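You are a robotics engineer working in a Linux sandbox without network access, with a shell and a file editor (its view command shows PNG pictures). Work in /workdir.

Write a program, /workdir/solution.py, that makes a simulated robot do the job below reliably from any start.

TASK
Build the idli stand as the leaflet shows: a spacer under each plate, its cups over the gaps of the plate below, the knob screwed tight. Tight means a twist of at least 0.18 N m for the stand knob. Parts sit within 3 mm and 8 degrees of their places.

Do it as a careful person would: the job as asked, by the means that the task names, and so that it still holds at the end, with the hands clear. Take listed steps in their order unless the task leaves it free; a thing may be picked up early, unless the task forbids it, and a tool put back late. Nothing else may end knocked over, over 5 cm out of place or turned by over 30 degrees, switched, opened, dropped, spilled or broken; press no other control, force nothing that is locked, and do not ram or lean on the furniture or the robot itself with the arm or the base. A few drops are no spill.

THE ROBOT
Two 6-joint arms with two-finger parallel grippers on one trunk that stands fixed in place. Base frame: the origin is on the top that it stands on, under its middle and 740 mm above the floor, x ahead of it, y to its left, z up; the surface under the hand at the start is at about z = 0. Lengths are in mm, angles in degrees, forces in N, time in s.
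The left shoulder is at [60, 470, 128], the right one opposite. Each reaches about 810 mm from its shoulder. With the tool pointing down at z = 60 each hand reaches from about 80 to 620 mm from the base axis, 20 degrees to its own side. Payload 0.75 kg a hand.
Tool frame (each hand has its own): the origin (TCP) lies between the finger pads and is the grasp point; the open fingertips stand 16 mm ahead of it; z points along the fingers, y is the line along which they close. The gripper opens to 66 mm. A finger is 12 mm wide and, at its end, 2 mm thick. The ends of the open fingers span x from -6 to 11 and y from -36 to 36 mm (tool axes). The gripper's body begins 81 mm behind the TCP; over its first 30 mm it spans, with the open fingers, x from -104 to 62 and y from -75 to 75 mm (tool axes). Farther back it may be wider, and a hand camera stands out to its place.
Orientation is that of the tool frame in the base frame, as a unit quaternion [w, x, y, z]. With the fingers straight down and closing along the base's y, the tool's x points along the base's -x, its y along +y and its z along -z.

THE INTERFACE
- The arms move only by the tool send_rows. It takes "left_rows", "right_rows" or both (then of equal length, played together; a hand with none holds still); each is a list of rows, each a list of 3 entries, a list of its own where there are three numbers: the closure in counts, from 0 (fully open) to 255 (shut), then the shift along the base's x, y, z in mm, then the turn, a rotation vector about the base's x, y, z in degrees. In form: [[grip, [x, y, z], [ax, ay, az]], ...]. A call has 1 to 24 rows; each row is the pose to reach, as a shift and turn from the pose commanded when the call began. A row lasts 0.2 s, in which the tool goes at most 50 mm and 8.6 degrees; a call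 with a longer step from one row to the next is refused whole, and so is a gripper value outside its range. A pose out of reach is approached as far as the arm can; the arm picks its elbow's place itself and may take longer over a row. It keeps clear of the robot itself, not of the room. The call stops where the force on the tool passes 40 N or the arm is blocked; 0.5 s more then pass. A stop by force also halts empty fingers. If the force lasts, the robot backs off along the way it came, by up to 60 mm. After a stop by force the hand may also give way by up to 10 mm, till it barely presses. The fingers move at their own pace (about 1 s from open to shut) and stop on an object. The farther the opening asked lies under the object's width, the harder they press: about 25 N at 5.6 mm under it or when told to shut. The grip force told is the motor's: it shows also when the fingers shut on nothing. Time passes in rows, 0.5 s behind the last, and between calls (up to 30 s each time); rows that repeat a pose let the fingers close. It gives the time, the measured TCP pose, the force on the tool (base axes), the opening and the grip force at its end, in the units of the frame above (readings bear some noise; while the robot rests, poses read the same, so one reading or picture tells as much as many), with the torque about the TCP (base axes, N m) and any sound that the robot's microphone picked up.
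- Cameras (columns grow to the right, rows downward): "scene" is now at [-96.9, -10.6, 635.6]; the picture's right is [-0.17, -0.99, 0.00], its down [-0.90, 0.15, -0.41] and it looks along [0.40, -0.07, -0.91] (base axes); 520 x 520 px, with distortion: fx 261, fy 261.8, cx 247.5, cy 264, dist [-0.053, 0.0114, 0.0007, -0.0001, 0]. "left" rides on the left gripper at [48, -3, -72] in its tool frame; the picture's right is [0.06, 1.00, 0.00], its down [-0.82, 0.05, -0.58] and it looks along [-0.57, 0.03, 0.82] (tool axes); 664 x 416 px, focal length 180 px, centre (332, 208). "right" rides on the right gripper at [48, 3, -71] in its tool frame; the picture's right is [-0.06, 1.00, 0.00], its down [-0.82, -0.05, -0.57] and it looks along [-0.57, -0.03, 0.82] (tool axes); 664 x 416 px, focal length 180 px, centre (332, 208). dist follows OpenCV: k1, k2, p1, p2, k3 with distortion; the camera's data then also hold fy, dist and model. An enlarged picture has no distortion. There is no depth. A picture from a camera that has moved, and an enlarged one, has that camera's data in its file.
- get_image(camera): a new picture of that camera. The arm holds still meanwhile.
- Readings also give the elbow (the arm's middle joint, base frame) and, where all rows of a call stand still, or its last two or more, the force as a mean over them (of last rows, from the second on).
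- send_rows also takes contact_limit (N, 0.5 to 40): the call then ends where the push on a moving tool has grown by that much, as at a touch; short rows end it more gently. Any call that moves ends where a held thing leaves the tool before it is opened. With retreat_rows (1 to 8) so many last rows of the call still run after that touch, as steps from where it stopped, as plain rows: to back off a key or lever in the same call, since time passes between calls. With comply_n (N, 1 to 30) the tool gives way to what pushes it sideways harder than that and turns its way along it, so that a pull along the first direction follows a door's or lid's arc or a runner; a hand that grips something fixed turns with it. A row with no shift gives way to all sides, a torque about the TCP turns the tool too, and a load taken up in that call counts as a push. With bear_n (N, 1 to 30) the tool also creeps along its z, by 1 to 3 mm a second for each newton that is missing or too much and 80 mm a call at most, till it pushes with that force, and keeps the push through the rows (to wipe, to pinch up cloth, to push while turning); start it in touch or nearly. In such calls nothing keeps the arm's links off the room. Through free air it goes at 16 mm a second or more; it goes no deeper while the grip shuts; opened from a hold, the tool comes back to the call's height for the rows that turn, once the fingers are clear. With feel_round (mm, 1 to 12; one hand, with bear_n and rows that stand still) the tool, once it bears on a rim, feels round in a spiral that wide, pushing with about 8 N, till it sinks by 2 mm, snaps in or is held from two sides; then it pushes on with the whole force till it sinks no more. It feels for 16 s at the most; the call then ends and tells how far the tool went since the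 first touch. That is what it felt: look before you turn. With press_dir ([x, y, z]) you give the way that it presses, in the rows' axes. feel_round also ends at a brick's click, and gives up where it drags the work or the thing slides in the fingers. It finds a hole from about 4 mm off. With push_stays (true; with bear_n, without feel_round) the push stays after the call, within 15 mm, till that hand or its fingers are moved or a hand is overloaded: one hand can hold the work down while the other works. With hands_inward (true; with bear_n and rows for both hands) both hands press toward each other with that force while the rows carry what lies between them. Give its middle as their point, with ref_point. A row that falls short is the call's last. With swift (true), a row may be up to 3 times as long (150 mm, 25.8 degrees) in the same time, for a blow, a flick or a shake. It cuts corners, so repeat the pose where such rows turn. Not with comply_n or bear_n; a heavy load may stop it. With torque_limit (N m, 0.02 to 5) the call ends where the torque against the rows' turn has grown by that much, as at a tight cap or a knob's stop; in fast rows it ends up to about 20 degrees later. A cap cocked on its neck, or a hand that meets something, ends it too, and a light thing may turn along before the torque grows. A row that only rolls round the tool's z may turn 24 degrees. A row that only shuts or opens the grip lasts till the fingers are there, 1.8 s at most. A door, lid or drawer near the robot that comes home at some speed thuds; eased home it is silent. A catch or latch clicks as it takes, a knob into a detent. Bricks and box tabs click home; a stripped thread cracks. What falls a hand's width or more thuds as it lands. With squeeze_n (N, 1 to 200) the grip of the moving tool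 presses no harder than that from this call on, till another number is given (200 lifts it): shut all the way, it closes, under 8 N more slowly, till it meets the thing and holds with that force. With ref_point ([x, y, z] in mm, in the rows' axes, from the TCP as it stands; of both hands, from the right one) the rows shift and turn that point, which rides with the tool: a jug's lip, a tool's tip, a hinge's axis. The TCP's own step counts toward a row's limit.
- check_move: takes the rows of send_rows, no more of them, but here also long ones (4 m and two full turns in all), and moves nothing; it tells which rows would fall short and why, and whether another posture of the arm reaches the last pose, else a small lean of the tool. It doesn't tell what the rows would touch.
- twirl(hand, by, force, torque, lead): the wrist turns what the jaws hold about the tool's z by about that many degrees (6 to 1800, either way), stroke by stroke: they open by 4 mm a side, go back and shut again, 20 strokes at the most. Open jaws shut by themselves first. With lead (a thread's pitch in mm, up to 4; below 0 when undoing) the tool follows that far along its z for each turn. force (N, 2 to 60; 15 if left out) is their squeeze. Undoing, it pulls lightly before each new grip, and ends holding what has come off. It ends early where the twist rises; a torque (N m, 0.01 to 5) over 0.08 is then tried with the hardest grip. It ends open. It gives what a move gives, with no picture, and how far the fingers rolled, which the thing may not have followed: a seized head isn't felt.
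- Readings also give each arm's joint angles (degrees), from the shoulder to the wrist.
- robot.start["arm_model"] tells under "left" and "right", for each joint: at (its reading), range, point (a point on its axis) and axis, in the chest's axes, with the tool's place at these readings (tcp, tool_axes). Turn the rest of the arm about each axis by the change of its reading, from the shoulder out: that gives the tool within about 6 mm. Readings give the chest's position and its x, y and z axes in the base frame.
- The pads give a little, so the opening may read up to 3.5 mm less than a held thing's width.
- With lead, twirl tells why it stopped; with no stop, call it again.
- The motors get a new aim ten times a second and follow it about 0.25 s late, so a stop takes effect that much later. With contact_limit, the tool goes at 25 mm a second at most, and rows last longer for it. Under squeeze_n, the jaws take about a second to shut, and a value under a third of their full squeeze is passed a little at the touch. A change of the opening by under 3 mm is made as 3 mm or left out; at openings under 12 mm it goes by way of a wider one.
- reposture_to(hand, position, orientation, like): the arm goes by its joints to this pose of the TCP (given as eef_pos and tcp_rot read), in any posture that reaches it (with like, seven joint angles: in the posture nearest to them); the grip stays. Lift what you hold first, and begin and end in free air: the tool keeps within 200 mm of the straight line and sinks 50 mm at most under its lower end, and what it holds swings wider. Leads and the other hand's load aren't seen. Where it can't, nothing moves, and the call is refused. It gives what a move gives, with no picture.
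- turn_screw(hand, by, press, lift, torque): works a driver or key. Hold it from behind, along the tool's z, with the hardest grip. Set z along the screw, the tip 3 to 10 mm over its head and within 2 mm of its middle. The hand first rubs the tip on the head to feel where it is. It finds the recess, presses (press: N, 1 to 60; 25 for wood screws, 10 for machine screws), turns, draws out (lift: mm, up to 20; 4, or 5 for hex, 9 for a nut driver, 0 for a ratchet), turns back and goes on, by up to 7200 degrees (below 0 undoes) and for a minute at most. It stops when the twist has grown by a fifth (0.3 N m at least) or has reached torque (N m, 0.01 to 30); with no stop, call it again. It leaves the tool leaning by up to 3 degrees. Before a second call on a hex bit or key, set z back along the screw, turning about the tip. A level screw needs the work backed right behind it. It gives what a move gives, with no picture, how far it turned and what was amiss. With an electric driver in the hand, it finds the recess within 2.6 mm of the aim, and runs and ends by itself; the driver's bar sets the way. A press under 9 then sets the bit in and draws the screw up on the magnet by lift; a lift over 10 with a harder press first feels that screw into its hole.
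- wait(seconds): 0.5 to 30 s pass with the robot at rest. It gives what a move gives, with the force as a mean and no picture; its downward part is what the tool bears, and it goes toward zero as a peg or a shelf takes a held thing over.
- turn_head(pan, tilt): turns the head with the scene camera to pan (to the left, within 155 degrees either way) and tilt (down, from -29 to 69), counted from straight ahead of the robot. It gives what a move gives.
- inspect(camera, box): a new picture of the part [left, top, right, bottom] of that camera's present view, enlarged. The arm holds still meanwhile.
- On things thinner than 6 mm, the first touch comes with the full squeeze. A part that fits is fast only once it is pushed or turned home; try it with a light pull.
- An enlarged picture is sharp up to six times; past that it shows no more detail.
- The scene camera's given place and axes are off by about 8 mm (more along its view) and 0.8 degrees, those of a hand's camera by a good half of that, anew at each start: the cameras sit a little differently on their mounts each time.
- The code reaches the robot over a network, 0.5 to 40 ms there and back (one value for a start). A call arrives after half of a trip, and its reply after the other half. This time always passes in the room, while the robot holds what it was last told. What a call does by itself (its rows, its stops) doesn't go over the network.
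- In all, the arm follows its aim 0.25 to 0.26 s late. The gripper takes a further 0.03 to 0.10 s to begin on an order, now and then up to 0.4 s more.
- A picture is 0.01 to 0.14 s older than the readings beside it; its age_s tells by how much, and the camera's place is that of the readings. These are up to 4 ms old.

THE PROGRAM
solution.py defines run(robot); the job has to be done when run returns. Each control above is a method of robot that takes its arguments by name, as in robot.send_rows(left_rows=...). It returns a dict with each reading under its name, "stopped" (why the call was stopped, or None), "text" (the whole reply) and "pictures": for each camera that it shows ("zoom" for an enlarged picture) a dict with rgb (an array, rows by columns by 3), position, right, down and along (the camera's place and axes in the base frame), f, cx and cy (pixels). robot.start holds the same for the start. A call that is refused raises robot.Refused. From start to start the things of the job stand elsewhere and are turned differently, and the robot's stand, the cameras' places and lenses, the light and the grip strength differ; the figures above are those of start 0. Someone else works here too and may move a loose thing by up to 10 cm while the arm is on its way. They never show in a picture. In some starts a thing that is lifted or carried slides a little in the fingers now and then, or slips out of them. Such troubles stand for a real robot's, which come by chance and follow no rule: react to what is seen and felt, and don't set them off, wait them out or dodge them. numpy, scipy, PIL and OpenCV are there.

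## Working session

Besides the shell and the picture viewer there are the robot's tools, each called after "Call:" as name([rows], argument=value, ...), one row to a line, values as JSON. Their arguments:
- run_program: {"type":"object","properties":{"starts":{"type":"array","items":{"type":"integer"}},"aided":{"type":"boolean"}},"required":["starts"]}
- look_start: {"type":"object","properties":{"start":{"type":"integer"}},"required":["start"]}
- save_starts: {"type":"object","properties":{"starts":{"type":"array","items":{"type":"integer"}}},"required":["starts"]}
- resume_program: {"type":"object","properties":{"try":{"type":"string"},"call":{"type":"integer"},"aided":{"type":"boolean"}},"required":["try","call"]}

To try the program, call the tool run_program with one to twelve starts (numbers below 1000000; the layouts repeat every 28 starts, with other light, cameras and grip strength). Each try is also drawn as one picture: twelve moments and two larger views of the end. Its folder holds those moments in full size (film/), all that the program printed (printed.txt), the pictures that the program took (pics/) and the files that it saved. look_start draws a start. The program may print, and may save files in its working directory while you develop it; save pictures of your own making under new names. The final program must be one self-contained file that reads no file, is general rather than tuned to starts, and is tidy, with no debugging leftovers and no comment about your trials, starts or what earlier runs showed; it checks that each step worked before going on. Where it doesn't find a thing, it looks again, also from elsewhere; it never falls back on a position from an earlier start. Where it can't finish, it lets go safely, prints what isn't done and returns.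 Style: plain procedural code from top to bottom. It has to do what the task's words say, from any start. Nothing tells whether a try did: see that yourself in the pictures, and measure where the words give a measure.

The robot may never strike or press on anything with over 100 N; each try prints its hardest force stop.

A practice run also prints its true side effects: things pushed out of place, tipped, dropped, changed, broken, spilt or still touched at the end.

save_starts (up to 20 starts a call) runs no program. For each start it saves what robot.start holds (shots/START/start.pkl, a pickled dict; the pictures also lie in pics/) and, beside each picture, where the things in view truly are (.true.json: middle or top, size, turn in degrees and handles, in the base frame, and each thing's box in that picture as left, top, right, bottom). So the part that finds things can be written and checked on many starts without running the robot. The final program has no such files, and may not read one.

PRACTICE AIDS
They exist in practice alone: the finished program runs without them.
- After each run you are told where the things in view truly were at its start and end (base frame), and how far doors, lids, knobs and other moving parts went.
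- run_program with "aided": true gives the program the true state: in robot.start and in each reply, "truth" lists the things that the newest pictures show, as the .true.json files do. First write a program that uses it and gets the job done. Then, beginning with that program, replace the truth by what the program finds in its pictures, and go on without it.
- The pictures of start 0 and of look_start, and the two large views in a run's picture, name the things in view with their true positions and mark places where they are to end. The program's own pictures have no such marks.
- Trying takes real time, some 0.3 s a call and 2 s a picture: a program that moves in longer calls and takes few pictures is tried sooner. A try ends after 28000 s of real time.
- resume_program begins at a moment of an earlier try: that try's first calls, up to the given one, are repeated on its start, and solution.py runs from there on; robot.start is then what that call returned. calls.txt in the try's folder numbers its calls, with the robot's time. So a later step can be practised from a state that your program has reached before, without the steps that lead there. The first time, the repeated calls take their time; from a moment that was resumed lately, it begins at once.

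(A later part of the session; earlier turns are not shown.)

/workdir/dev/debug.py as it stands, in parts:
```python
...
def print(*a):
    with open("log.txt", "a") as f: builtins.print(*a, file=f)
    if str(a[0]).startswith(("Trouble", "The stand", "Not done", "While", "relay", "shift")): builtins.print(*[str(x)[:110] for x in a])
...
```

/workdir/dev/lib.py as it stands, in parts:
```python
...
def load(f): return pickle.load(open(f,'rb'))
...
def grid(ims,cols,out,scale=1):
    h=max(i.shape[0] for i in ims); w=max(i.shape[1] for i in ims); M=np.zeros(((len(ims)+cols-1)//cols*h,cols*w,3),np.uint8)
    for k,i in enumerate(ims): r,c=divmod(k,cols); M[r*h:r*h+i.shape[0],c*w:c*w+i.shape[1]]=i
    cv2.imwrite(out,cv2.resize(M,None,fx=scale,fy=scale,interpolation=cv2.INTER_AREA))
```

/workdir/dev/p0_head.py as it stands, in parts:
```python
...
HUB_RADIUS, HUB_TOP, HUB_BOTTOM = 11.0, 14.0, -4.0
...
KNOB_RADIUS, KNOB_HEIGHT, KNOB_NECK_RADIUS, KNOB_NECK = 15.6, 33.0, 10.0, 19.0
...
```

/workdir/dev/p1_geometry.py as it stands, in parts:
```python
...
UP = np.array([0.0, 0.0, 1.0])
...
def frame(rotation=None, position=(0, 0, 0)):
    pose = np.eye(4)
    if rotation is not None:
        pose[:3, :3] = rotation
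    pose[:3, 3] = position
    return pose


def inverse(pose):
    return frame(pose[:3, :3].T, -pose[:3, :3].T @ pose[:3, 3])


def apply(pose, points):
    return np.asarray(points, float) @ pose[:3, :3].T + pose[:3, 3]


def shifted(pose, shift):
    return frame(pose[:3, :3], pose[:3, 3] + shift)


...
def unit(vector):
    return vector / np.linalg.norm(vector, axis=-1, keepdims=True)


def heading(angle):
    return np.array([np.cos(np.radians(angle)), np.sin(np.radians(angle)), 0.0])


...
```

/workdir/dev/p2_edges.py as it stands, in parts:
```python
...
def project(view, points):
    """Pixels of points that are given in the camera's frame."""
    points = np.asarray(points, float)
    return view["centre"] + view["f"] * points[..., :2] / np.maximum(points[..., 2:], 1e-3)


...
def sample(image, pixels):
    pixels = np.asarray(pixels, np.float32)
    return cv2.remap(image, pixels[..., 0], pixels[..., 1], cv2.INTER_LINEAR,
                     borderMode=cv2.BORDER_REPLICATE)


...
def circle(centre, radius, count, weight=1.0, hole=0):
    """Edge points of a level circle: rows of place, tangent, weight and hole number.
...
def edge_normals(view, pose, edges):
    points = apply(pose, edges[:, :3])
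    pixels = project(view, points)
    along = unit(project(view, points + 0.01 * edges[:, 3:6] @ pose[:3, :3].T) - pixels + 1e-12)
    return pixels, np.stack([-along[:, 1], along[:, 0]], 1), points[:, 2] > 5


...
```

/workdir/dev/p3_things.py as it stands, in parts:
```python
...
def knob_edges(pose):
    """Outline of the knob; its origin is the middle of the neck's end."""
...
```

```bash
cd /workdir; cat show.py dev/lib.py dev/debug.py build.py brief.sh; ls runs/021_start2 | head -100; ls runs
```

```text
# show.py out cols scale files... : kept sightings with their fitted outline
exec(open('/workdir/dev/lib.py').read())
ims=[]
for f in sys.argv[4:]:
    d=load(f); v=d['view']; v['rgb']=v['rgb'].astype(np.float32); fit=d['fit']; items=[]
    kind=f.rsplit('_',1)[1][:-4]
    if fit:
        e={'plate':lambda p:PLATE_EDGES,'spacer':spacer_edges,'knob':knob_edges}.get(kind,lambda p:PLATE_EDGES)(fit['pose'])
        items=[(fit['pose'],e,fit['hit'] if len(fit['hit'])==len(e) else None)]
    im=draw(v,items); cv2.putText(im,os.path.basename(f)[:-4]+(' %.2f'%fit['score'] if fit else ' -'),(5,18),0,0.6,(0,255,255),2); ims.append(im)
grid(ims,int(sys.argv[2]),sys.argv[1],float(sys.argv[3]))
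import glob,pickle,json,time,sys,os
for _f in sorted(glob.glob('/workdir/dev/p[0-9]*_*.py')): exec(compile(open(_f).read(),_f,'exec'))
np.set_printoptions(precision=2,suppress=True,linewidth=170)
def load(f): return pickle.load(open(f,'rb'))
def getpic(f):
    if f.endswith('pkl'): return load(f)['pic']
    p=json.load(open(f[:-3]+'json')); p['rgb']=cv2.imread(f)[...,::-1].copy(); return p
def draw(view,items,k=1):
    im=cv2.resize(view['rgb'][...,::-1].astype(np.uint8),None,fx=k,fy=k,interpolation=cv2.INTER_CUBIC)
    for pose,edges,hit in items:
        for i,u in enumerate(project(view,apply(pose,edges[:,:3]))):
            if abs(u).max()<5000: cv2.circle(im,tuple(np.round((u*k+(k-1)/2)*16).astype(int)),12,(0,0,255) if hit is None or hit[i]>.4 else (255,100,0),-1,cv2.LINE_AA,4)
    return im
def grid(ims,cols,out,scale=1):
    h=max(i.shape[0] for i in ims); w=max(i.shape[1] for i in ims); M=np.zeros(((len(ims)+cols-1)//cols*h,cols*w,3),np.uint8)
    for k,i in enumerate(ims): r,c=divmod(k,cols); M[r*h:r*h+i.shape[0],c*w:c*w+i.shape[1]]=i
    cv2.imwrite(out,cv2.resize(M,None,fx=scale,fy=scale,interpolation=cv2.INTER_AREA))
import pickle, time
np.set_printoptions(suppress=True, linewidth=170)
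KEPT = [0]
import builtins
def print(*a):
    with open("log.txt", "a") as f: builtins.print(*a, file=f)
    if str(a[0]).startswith(("Trouble", "The stand", "Not done", "While", "relay", "shift")): builtins.print(*[str(x)[:110] for x in a])
def keep(finder, view, guess, search, fit):
    KEPT[0] += 1
    name = f"k{KEPT[0]:03d}_{finder.__name__[5:]}"
    pickle.dump(dict(view={k: (v.astype(np.uint8) if k == "rgb" else v) for k, v in view.items() if isinstance(k, str)}, guess=guess, search=search, fit=fit), open(name + ".pkl", "wb"))
    print("    ", name, fit and (round(fit["score"], 2), fit.get("holes")))
LOG = []
def checkpoint(job, name):
    strip = lambda d: {k: v for k, v in d.items() if k != "robot"}
    pickle.dump(dict(strip(job), arms=[strip(a) for a in job["arms"]]), open(name + ".job", "wb"))
    print("CHECKPOINT", name, "call", job["robot"].count)
def restore(robot, path):
    job = pickle.load(open(path, "rb")); job["robot"] = robot
    for a in job["arms"]: a["robot"] = robot
    return job
class Counted:
    def __init__(self, robot): self.robot = robot; self.count = 0; self.truth = None
    def __getattr__(self, name):
        thing = getattr(self.robot, name)
        if name in ("start", "Refused"): return thing
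        def call(**k):
            self.count += 1
            reply = thing(**k)
            if reply.get("truth"): self.truth = [(t["name"][-5:], t["centre"] if "plate" not in t["name"] else t["centre"][2], t["yaw"], t["tilt"]) for t in reply["truth"] if "leaf" not in t["name"] and "spacer" not in t["name"]]
            return reply
        return call
import sys,glob,re
# usage: build.py final | build.py [-v] main.py
args=sys.argv[1:]; final='final' in args; verbose='-v' in args
files=sorted(glob.glob('/workdir/dev/p[0-9]*_*.py'))
extra=[a for a in args if a.endswith('.py')]
out=[]
for f in files+([] if final else ['/workdir/dev/debug.py'])+extra:
    for l in open(f).read().strip('\n').split('\n'):
        if l.endswith('#dbg2') and not verbose: continue
        if final and re.search(r'#dbg2?$',l): continue
        out.append(l)
    out+=['','']
open('/workdir/solution.py','w').write('\n'.join(out).rstrip('\n')+'\n')
compile(open('/workdir/solution.py').read(),'solution.py','exec')
print(len(out),'lines')
#!/bin/bash
# brief.sh runs/NNN*: condensed log
for d in "$@"; do echo "=== $d"; grep -E "^(spacer|plate|knob|shift|Trouble|While|STOPPED|OUT|The stand|Not done|Traceback|[A-Za-z]*Error|survey|relay|elsewhere)|fed|spacer shows|knob gap" $d/log.txt | cut -c1-170; done
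c112.job
c137.job
c163.job
c184.job
c207.job
c259.job
c285.job
c311.job
c337.job
c350.job
c366.job
c53.job
c67.job
c88.job
calls.txt
film
film.png
k001_plate.pkl
k002_plate.pkl
k003_plate.pkl
k004_plate.pkl
k005_plate.pkl
k006_plate.pkl
k007_plate.pkl
k008_plate.pkl
k009_plate.pkl
k010_plate.pkl
k011_plate.pkl
k012_plate.pkl
k013_plate.pkl
k014_plate.pkl
k015_plate.pkl
k016_plate.pkl
k017_plate.pkl
k018_plate.pkl
k019_plate.pkl
k020_plate.pkl
k021_plate.pkl
k022_plate.pkl
k023_plate.pkl
k024_spacer.pkl
k025_plate.pkl
k026_spacer.pkl
k027_plate.pkl
k028_plate.pkl
k029_plate.pkl
k030_spacer.pkl
k031_spacer.pkl
k032_spacer.pkl
k033_plate.pkl
k034_spacer.pkl
k035_plate.pkl
k036_spacer.pkl
k037_plate.pkl
k038_plate.pkl
k039_plate.pkl
k040_plate.pkl
k041_plate.pkl
k042_plate.pkl
k043_plate.pkl
k044_plate.pkl
k045_spacer.pkl
k046_spacer.pkl
k047_spacer.pkl
k048_spacer.pkl
k049_plate.pkl
k050_spacer.pkl
k051_plate.pkl
k052_spacer.pkl
k053_plate.pkl
k054_plate.pkl
k055_plate.pkl
k056_plate.pkl
k057_plate.pkl
k058_plate.pkl
k059_plate.pkl
k060_plate.pkl
k061_spacer.pkl
k062_spacer.pkl
k063_spacer.pkl
k064_spacer.pkl
k065_plate.pkl
k066_spacer.pkl
k067_plate.pkl
k068_spacer.pkl
k069_plate.pkl
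k070_plate.pkl
k071_plate.pkl
k072_plate.pkl
k073_plate.pkl
k074_plate.pkl
k075_plate.pkl
k076_plate.pkl
k077_knob.pkl
k078_knob.pkl
k079_knob.pkl
k080_knob.pkl
k081_plate.pkl
k082_knob.pkl
k083_plate.pkl
002_start0
003_start0
004_start0
005_start0
006_start0
006_start2
006_start8
007_start8
008_start1
009_start5
010_start12
011_start12
012_start12
013_start12
014_start12
015_start12
016_start12
017_start12
018_start12
019_start12
020_start0
020_start1
020_start2
020_start3
020_start4
020_start5
021_start10
021_start11
021_start13
021_start2
021_start28
021_start29
021_start33
021_start4
021_start6
021_start7
021_start8
021_start9
```

```bash
cd /workdir; sed -n '/^knob left 15/,/Trouble/p' runs/021_start2/log.txt | head -40; grep -n -B1 "spacer shows" runs/021_start4/log.txt | head -30; grep -B3 "isn't where" runs/021_start{2,4,9,13,29}/log.txt | cut -c1-150 | head -60
```

```text
knob left 15 -77 -65 1.4 t 196.4 call 207
     k078_knob (0.46, None)
  saw knob [ 0.45 -0.5  -4.56] 0.1
     k079_knob (0.55, None)
  saw knob [ 0.26 -1.71 -1.93] 0.59
     k080_knob (0.57, None)
  held knob 30.4 [-0.38 -0.48  0.24 -0.75 -0.34 -0.  ]
     k081_plate (0.5, 7)
  rod [-0.35  0.34 -0.09] 0.12 7 0.5
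  fed 9 [-0.2   0.1   6.03  0.4   0.09 -0.28]
     k082_knob (0.38, None)
  held knob 30.4 [-0.04  0.06 -0.64 -0.24 -0.06  0.  ]
  down [-0.12 -0.12 -4.74  0.95  0.21 -0.26]
     k083_plate (0.65, 10)
  stand [307.5 -54.1 131.8] 39.8 0.02 10 0.65
     k084_knob None
Trouble: the knob doesn't show on the stand
51-     k030_spacer None
52:  spacer shows [0.18 0.12 0.13 0.09 0.09]
--
74-     k040_spacer None
75:  spacer shows [0.4  0.39 0.38 0.26 0.23]
--
96-     k049_spacer None
97:  spacer shows [0.12 0.12 0.12 0.12 0.11]
--
115-     k056_spacer None
116:  spacer shows [0.2  0.23 0.23 0.17 0.18]
--
121-     k058_spacer None
122:  spacer shows [0.2  0.24 0.23 0.18 0.16]
--
144-     k068_spacer None
145:  spacer shows [0.12 0.16 0.15 0.15 0.16]
--
150-     k070_spacer None
151:  spacer shows [0.13 0.15 0.14 0.22 0.18]
--
164-     k076_spacer None
165:  spacer shows [0.13 0.16 0.15 0.22 0.17]
--
178-     k082_spacer None
179:  spacer shows [0.13 0.16 0.15 0.19 0.15]
--
190-     k087_spacer None
191:  spacer shows [0.11 0.13 0.16 0.22 0.15]
--
runs/021_start2/log.txt-CHECKPOINT c53 call 53
runs/021_start2/log.txt-spacer left 15 -85 -65 1.2 t 34.4 call 53
runs/021_start2/log.txt-     k024_spacer None
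runs/021_start2/log.txt:Trouble: the spacer isn't where it was seen
--
runs/021_start2/log.txt-CHECKPOINT c350 call 350
runs/021_start2/log.txt-knob right 8 34 59 0.3 t 437.4 call 350
runs/021_start2/log.txt-     k129_knob None
runs/021_start2/log.txt:Trouble: the knob isn't where it was seen
--
runs/021_start2/log.txt-CHECKPOINT c366 call 366
runs/021_start2/log.txt-knob left 22 -15 -65 1.5 t 427.4 call 366
runs/021_start2/log.txt-     k134_knob None
runs/021_start2/log.txt:Trouble: the knob isn't where it was seen
--
runs/021_start4/log.txt-     k027_spacer (0.6, None)
runs/021_start4/log.txt-  saw spacer [-0.27 -0.56  0.16] 0.39
runs/021_start4/log.txt-     k028_spacer None
runs/021_start4/log.txt:Trouble: the spacer isn't where it was seen
--
runs/021_start4/log.txt-CHECKPOINT c202 call 202
runs/021_start4/log.txt-spacer left 15 -86 -105 1.5 t 231.5 call 202
runs/021_start4/log.txt-     k074_spacer None
runs/021_start4/log.txt:Trouble: the spacer isn't where it was seen
--
runs/021_start4/log.txt-CHECKPOINT c218 call 218
runs/021_start4/log.txt-spacer left 15 -10 -105 1.2 t 250.2 call 218
runs/021_start4/log.txt-     k080_spacer None
runs/021_start4/log.txt:Trouble: the spacer isn't where it was seen
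--
runs/021_start4/log.txt-CHECKPOINT c247 call 247
runs/021_start4/log.txt-spacer left 15 -11 -105 1.2 t 265.1 call 247
runs/021_start4/log.txt-     k091_spacer None
runs/021_start4/log.txt:Trouble: the spacer isn't where it was seen
--
runs/021_start4/log.txt-CHECKPOINT c263 call 263
runs/021_start4/log.txt-spacer left 15 -23 -105 1.2 t 295.1 call 263
runs/021_start4/log.txt-     k097_spacer None
runs/021_start4/log.txt:Trouble: the spacer isn't where it was seen
--
runs/021_start9/log.txt-     k040_spacer (0.59, None)
runs/021_start9/log.txt-  saw spacer [ 0.66 -0.21  1.34] 0.3
runs/021_start9/log.txt-     k041_spacer None
runs/021_start9/log.txt:Trouble: the spacer isn't where it was seen
--
runs/021_start13/log.txt-     k025_spacer (0.61, None)
runs/021_start13/log.txt-  saw spacer [0.49 2.12 0.84] 0.28
runs/021_start13/log.txt-     k026_spacer None
runs/021_start13/log.txt:Trouble: the spacer isn't where it was seen
--
runs/021_start29/log.txt-     k047_plate (0.64, 10)
runs/021_start29/log.txt-  saw plate [ 0.54 -0.73 -0.74] 0.29
runs/021_start29/log.txt-     k048_plate None
runs/021_start29/log.txt:Trouble: the plate isn't where it was seen
```

```bash
cd /workdir; python3 show.py /tmp/a.png 3 0.8 runs/021_start2/k084_knob.pkl runs/021_start2/k082_knob.pkl runs/021_start4/k056_spacer.pkl runs/021_start4/k049_spacer.pkl runs/021_start4/k040_spacer.pkl runs/021_start4/k068_spacer.pkl; python3 show.py /tmp/b.png 3 0.8 runs/021_start2/k024_spacer.pkl runs/021_start4/k027_spacer.pkl runs/021_start4/k028_spacer.pkl runs/021_start9/k040_spacer.pkl runs/021_start9/k041_spacer.pkl runs/021_start13/k026_spacer.pkl runs/021_start29/k047_plate.pkl runs/021_start29/k048_plate.pkl
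```

```text
(no output)
```

View /tmp/a.png

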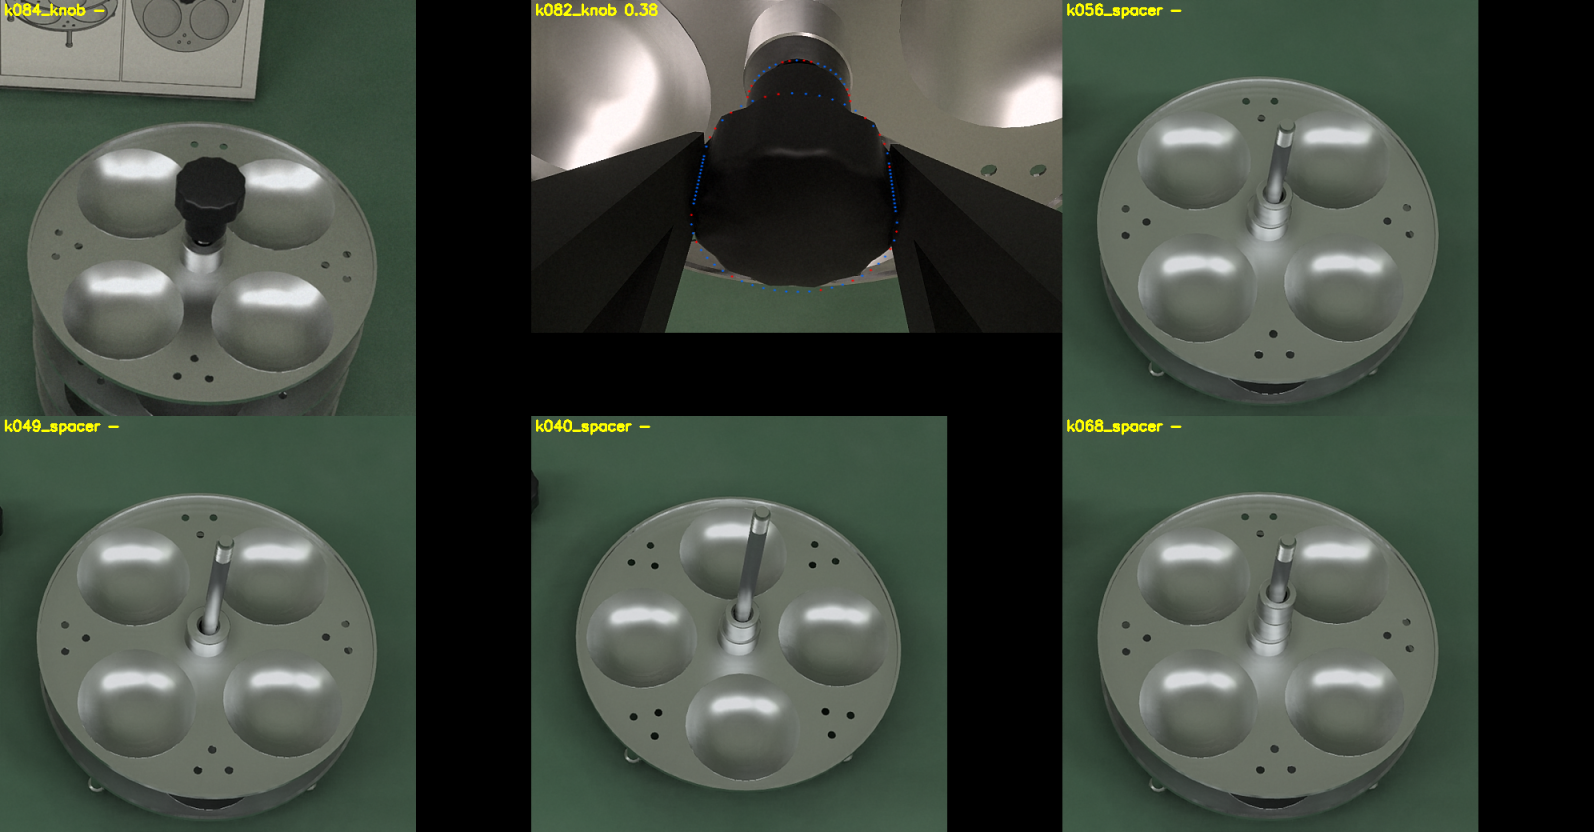

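View /tmp/b.png

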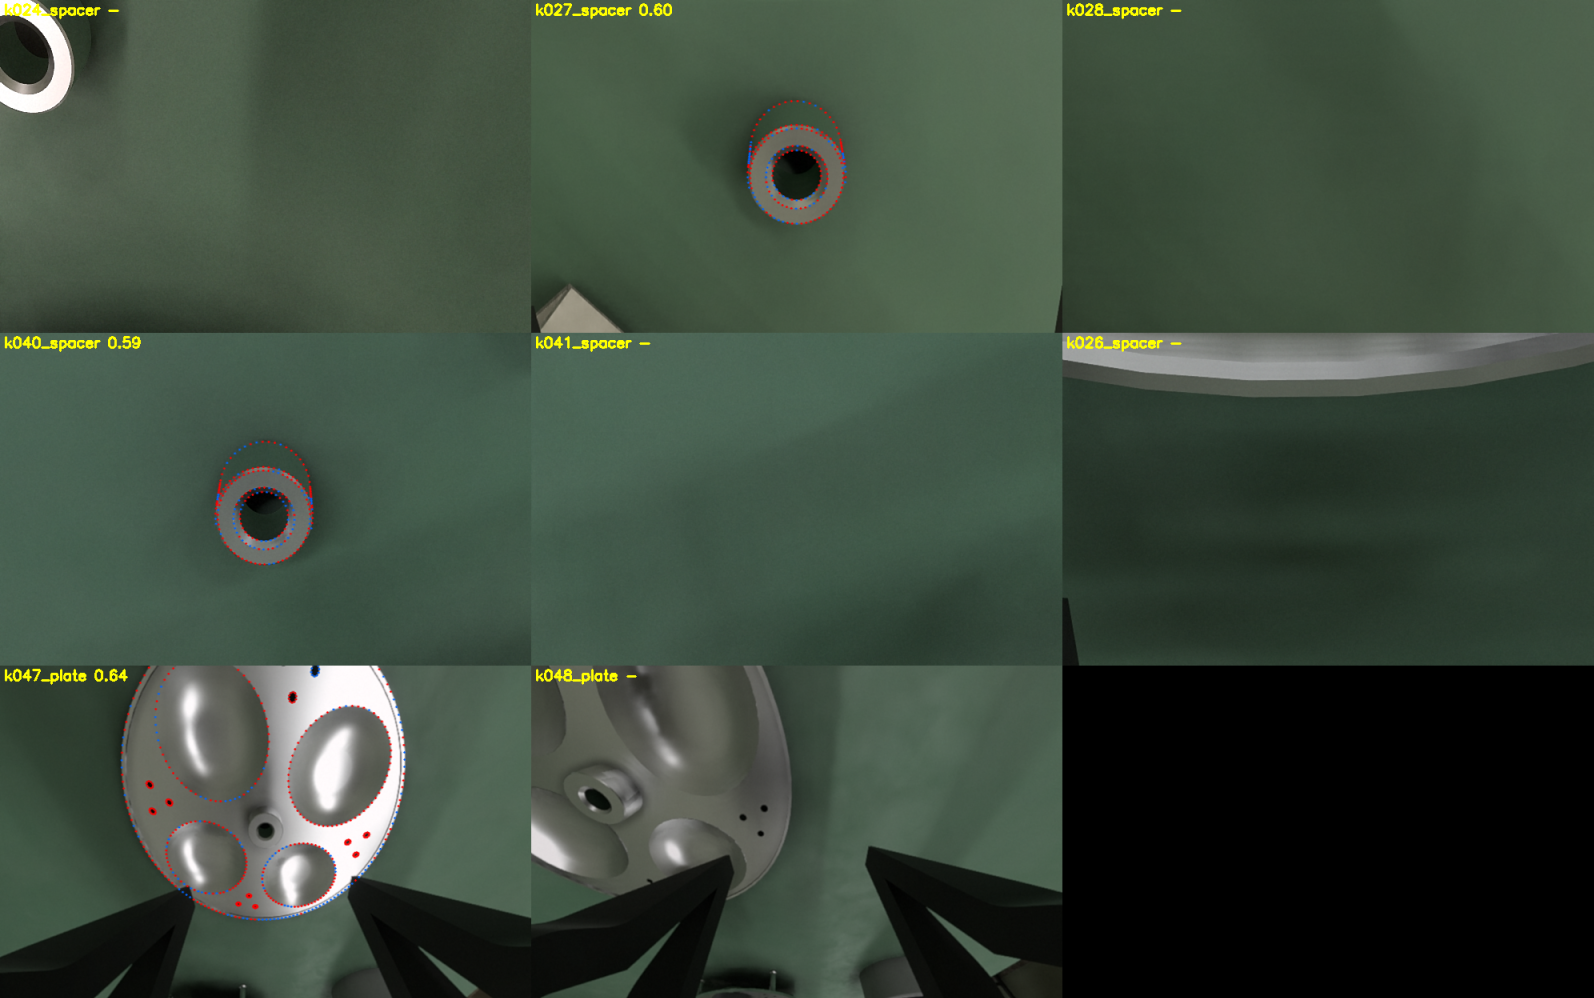

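```bash
cd /workdir; cat > /tmp/sp.py <<'EOF'
exec(open('/workdir/dev/lib.py').read())
import re
items=[]
for d in sorted(glob.glob('runs/02[01]_*')):
    L=open(d+'/log.txt').read().split('\n')
    for i,l in enumerate(L):
        if 'spacer shows' in l:
            f=d+'/'+L[i-1].split()[0]+'.pkl'
            sc=max(float(x) for x in re.findall(r'[\d.]+',l))
            items.append((f,sc))
pickle.dump(items,open('/tmp/sp_items.pkl','wb'))
print(len(items))
ims=[]
for k,(f,sc) in enumerate(items):
    d=load(f); v=d['view']; v['rgb']=v['rgb'].astype(np.float32)
    u=project(v,apply(inverse(v['pose'])@d['guess'],[0,0,8])).round().astype(int)
    im=cv2.getRectSubPix(v['rgb'][...,::-1].astype(np.uint8),(64,100),(float(u[0]),float(u[1])))
    im=cv2.resize(im,None,fx=1.6,fy=1.6,interpolation=cv2.INTER_CUBIC)
    cv2.putText(im,'%d %.2f'%(k,sc),(2,14),0,0.45,(0,255,255),1); ims.append(im)
grid(ims,17,'/tmp/a.png')
EOF
python3 /tmp/sp.py
```

```text
Traceback (most recent call last):
  File "/tmp/sp.py", line 5, in <module>
    L=open(d+'/log.txt').read().split('\n')
      ~~~~^^^^^^^^^^^^^^
FileNotFoundError: [Errno 2] No such file or directory: 'runs/020_start0/log.txt'
```

View /tmp/a.png

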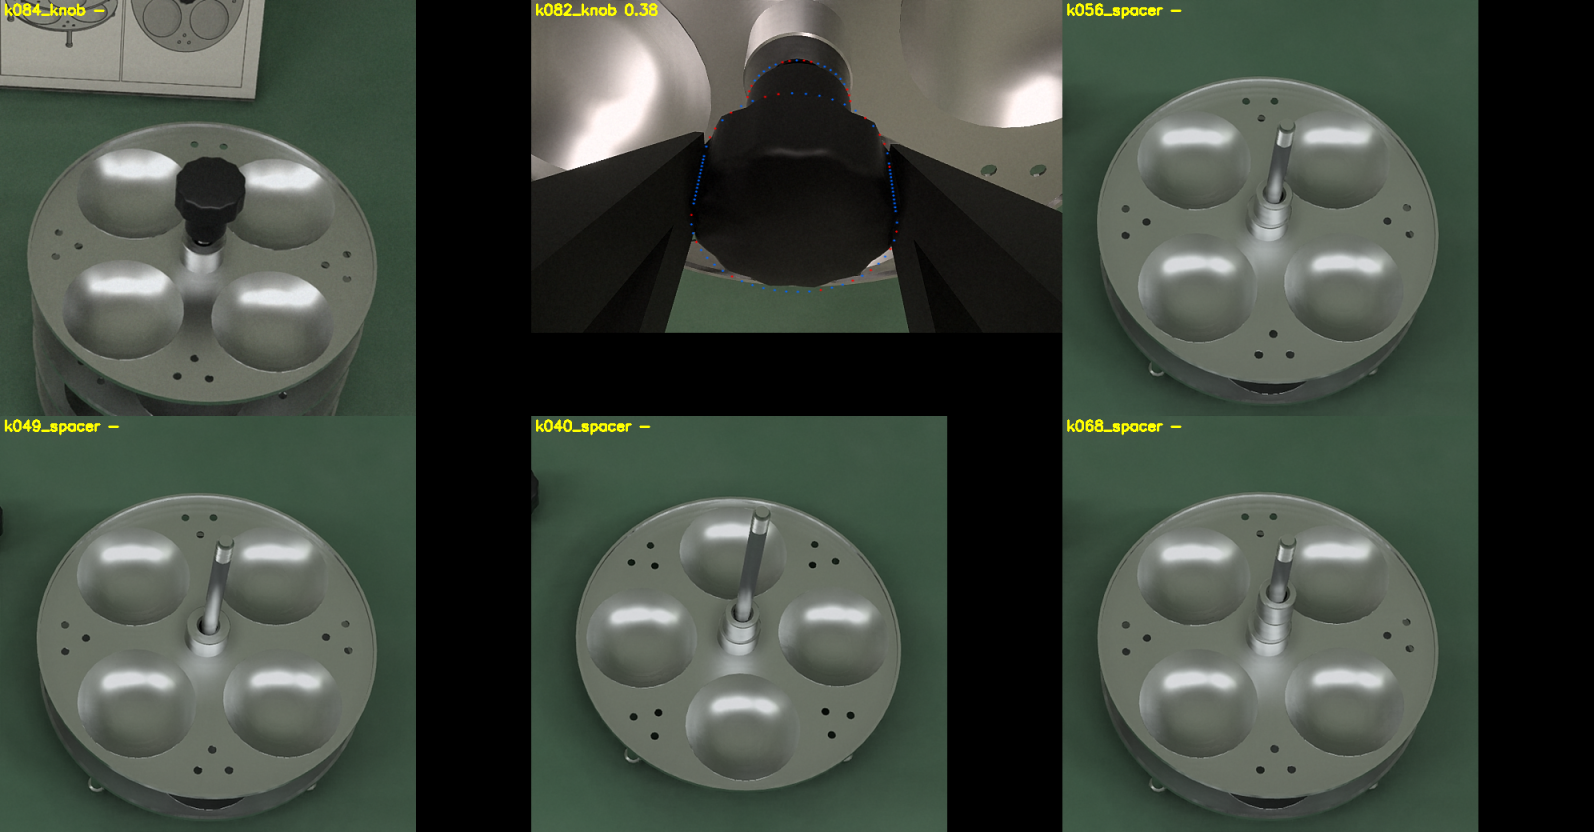

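```bash
cd /workdir; sed -i "s#L=open(d+'/log.txt')#L=open(d+('/log.txt' if os.path.exists(d+'/log.txt') else '/printed.txt'))#" /tmp/sp.py; python3 /tmp/sp.py
```

```text
106
```

View /tmp/a.png

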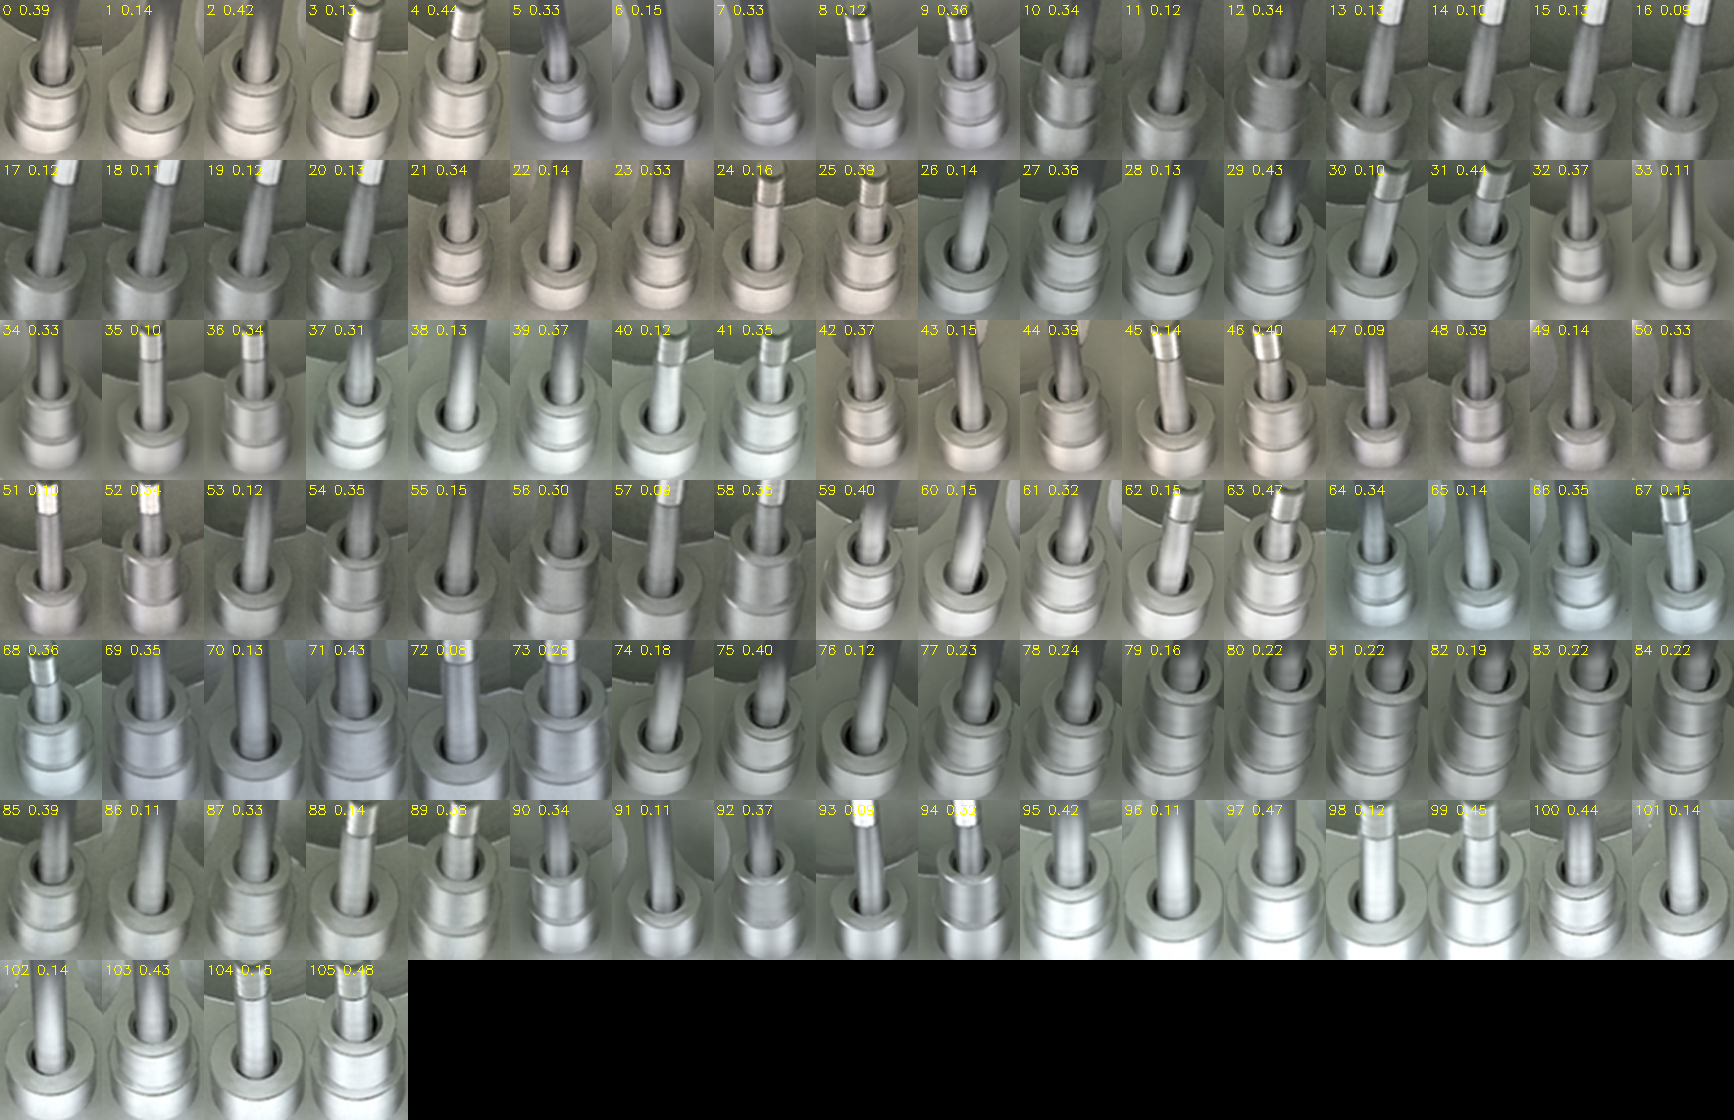

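```bash
cd /workdir; cat > /tmp/sp2.py <<'EOF'
exec(open('/workdir/dev/lib.py').read())
items=load('/tmp/sp_items.pkl')
def bore_depth(view, pose):
    tone=np.log(view["rgb"].mean(2)+10)
    eye=inverse(pose)[:3,3]
    toward=np.degrees(np.arctan2(eye[1],eye[0]))
    out=np.array([heading(toward+a) for a in np.arange(-120,121,10)])
    steps=np.arange(-1.5,1.6,0.5)
    shifts=np.array([[x,y,0] for x in steps for y in steps])[:,None]
    face,gap=(np.stack([sample(tone,project(view,apply(pose,r*out+shifts))) for r in radii]).min(0) for radii in ((6.8,7.6),(3.8,4.4,5.0)))
    return np.clip(face-gap,-0.3,0.6).mean(1).max()
R=[]
for k,(f,sc) in enumerate(items):
    d=load(f); v=d['view']; v['rgb']=v['rgb'].astype(np.float32)
    s=[bore_depth(v,inverse(v['pose'])@shifted(d['guess'],h*UP)) for h in (0,16,32)]
    truth=2 if 79<=k<=84 else int(sc>0.22)
    R.append((truth,*s))
    o=sorted(s)
    if np.argmax(s)!=truth or o[-1]-o[-2]<0.1: print(k,truth,np.round(s,2))
R=np.array(R)
for t in range(3): print(t,R[R[:,0]==t][:,1:].min(0),R[R[:,0]==t][:,1:].max(0))
EOF
python3 /tmp/sp2.py
```

```text
0 [ 0.4  -0.06  0.01] [0.59 0.15 0.24]
1 [-0.14  0.44 -0.03] [0.16 0.59 0.21]
2 [0.02 0.02 0.56] [0.03 0.03 0.57]
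```

```bash
cd /workdir; cat > /tmp/kn.py <<'EOF'
exec(open('/workdir/dev/lib.py').read())
def knob_gap2(view, seat):
    tone=np.log(cv2.GaussianBlur(view["rgb"].mean(2),(0,0),0.8)+10)
    local=inverse(view["pose"])@seat
    def brightness(points): return np.median(sample(tone,project(view,apply(local,points))[None]))
    dark=brightness(circle((KNOB_HEIGHT)*UP,8,24)[:,:3])-brightness(circle(-HUB_TOP*UP,70,48)[:,:3])
    edges=knob_edges(local)
    best=(-9,)
    for gap in np.arange(-6,14,0.5):
        for side in np.arange(-2,2.1,1):
            pose=shifted(local@frame(position=gap*UP),side*unit(np.cross(local[:3,3],local[:3,2])))
            pixels,normals,_=edge_normals(view,pose,edges)
            inner,outer=(sample(tone,(pixels+s*2.0*normals)[None])[0] for s in (-1,1))
            best=max(best,(np.clip(outer-inner,-0.6,0.6)@edges[:,6]/edges[:,6].sum(),gap,side))
    return dark,best
ims=[]
for f in sorted(glob.glob('runs/0[12]*/k*_knob.pkl')):
    d=load(f)
    if d['search']!={'spread':8}: continue
    v=d['view']; v['rgb']=v['rgb'].astype(np.float32)
    seat=shifted(d['guess'],-3*UP)
    dark,best=knob_gap2(v,seat)
    print(f,round(dark,2),np.round(best,2),d['fit'] and round(d['fit']['score'],2))
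    u=project(v,apply(inverse(v['pose'])@seat,[0,0,12])).round().astype(int)
    im=cv2.getRectSubPix(v['rgb'][...,::-1].astype(np.uint8),(130,160),(float(u[0]),float(u[1])))
    cv2.putText(im,'%.1f %.1f'%(dark,best[1]),(2,14),0,0.45,(0,255,255),1); ims.append(im)
grid(ims,13,'/tmp/a.png')
EOF
python3 /tmp/kn.py
```

```text
runs/019_start12/k002_knob.pkl -0.01 [ 0.13 -2.5  -1.  ] None
runs/019_start12/k009_knob.pkl -1.01 [0.42 6.   0.  ] 0.63
runs/019_start12/k019_knob.pkl -1.05 [ 0.52 -2.5   0.  ] 0.57
runs/020_start0/k085_knob.pkl -0.04 [ 0.14 -2.    1.  ] None
runs/020_start0/k092_knob.pkl -1.01 [ 0.43  6.5  -1.  ] 0.58
runs/020_start0/k102_knob.pkl -1.06 [ 0.49 -2.    0.  ] 0.58
runs/020_start1/k072_knob.pkl -0.02 [ 0.11 -2.5   1.  ] None
runs/020_start1/k079_knob.pkl -1.0 [0.44 6.   1.  ] 0.49
runs/020_start1/k089_knob.pkl -1.04 [ 0.52 -2.    0.  ] 0.53
runs/020_start3/k074_knob.pkl -0.03 [ 0.14 -2.5   1.  ] None
runs/020_start3/k081_knob.pkl -1.02 [ 0.41  6.   -1.  ] 0.58
runs/020_start3/k091_knob.pkl -1.06 [ 0.51 -2.    0.  ] 0.62
runs/020_start5/k116_knob.pkl -0.03 [ 0.1 -1.5  1. ] None
runs/020_start5/k123_knob.pkl -1.02 [0.46 6.   0.  ] 0.44
runs/020_start5/k133_knob.pkl -1.05 [ 0.53 -2.    0.  ] 0.48
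runs/021_start10/k071_knob.pkl -0.0 [ 0.13 -2.    0.  ] None
runs/021_start10/k078_knob.pkl -1.02 [0.41 6.   0.  ] 0.62
runs/021_start10/k088_knob.pkl -1.04 [ 0.52 -2.5   0.  ] 0.57
runs/021_start11/k071_knob.pkl -0.03 [ 0.13 -2.    1.  ] None
runs/021_start11/k078_knob.pkl -1.01 [0.45 5.5  0.  ] 0.51
runs/021_start11/k088_knob.pkl -1.04 [ 0.54 -2.5   0.  ] 0.49
runs/021_start13/k080_knob.pkl -0.08 [ 0.09 -0.5   1.  ] None
runs/021_start13/k087_knob.pkl -0.95 [0.44 6.5  0.  ] 0.45
runs/021_start13/k097_knob.pkl -1.0 [ 0.54 -2.    0.  ] 0.48
runs/021_start2/k077_knob.pkl -0.03 [ 0.12  5.   -1.  ] None
runs/021_start2/k084_knob.pkl -0.98 [0.42 5.5  0.  ] None
runs/021_start2/k086_knob.pkl -0.98 [0.42 6.   0.  ] None
runs/021_start2/k096_knob.pkl -1.01 [0.41 6.   0.  ] None
runs/021_start2/k106_knob.pkl -1.0 [0.41 6.   0.  ] None
runs/021_start2/k116_knob.pkl -0.99 [0.42 5.5  0.  ] None
runs/021_start2/k126_knob.pkl -0.99 [0.41 5.5  0.  ] None
runs/021_start2/k131_knob.pkl -0.99 [0.41 5.5  0.  ] None
runs/021_start28/k071_knob.pkl -0.02 [ 0.11 -2.    1.  ] None
runs/021_start28/k078_knob.pkl -1.02 [0.43 5.5  0.  ] 0.6
runs/021_start28/k088_knob.pkl -1.06 [ 0.53 -2.5   0.  ] 0.51
runs/021_start29/k076_knob.pkl -0.02 [ 0.11 -2.5  -1.  ] None
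runs/021_start29/k083_knob.pkl -1.03 [ 0.41  6.5  -1.  ] 0.53
runs/021_start29/k093_knob.pkl -1.06 [ 0.5 -2.   0. ] 0.58
runs/021_start33/k071_knob.pkl -0.02 [0.09 5.5  2.  ] None
runs/021_start33/k078_knob.pkl -1.03 [0.42 6.   1.  ] 0.42
runs/021_start33/k088_knob.pkl -1.04 [ 0.48 -2.    0.  ] 0.52
runs/021_start6/k071_knob.pkl -0.02 [ 0.12 -2.    1.  ] None
runs/021_start6/k078_knob.pkl -1.01 [ 0.41  6.   -1.  ] 0.59
runs/021_start6/k088_knob.pkl -1.05 [ 0.49 -2.    0.  ] 0.55
runs/021_start7/k077_knob.pkl -0.08 [ 0.1 -0.5  0. ] None
runs/021_start7/k084_knob.pkl -0.95 [ 0.39  7.   -1.  ] 0.48
runs/021_start7/k094_knob.pkl -0.99 [ 0.51 -2.    0.  ] 0.43
runs/021_start8/k071_knob.pkl 0.0 [ 0.1 -2.5  1. ] None
runs/021_start8/k078_knob.pkl -1.02 [0.39 7.   0.  ] 0.65
runs/021_start8/k088_knob.pkl -1.06 [ 0.51 -2.    0.  ] 0.62
runs/021_start9/k077_knob.pkl -0.0 [ 0.11 -2.5   1.  ] None
runs/021_start9/k085_knob.pkl -1.01 [0.38 6.   0.  ] 0.61
runs/021_start9/k095_knob.pkl -1.05 [ 0.51 -3.    0.  ] 0.62
```

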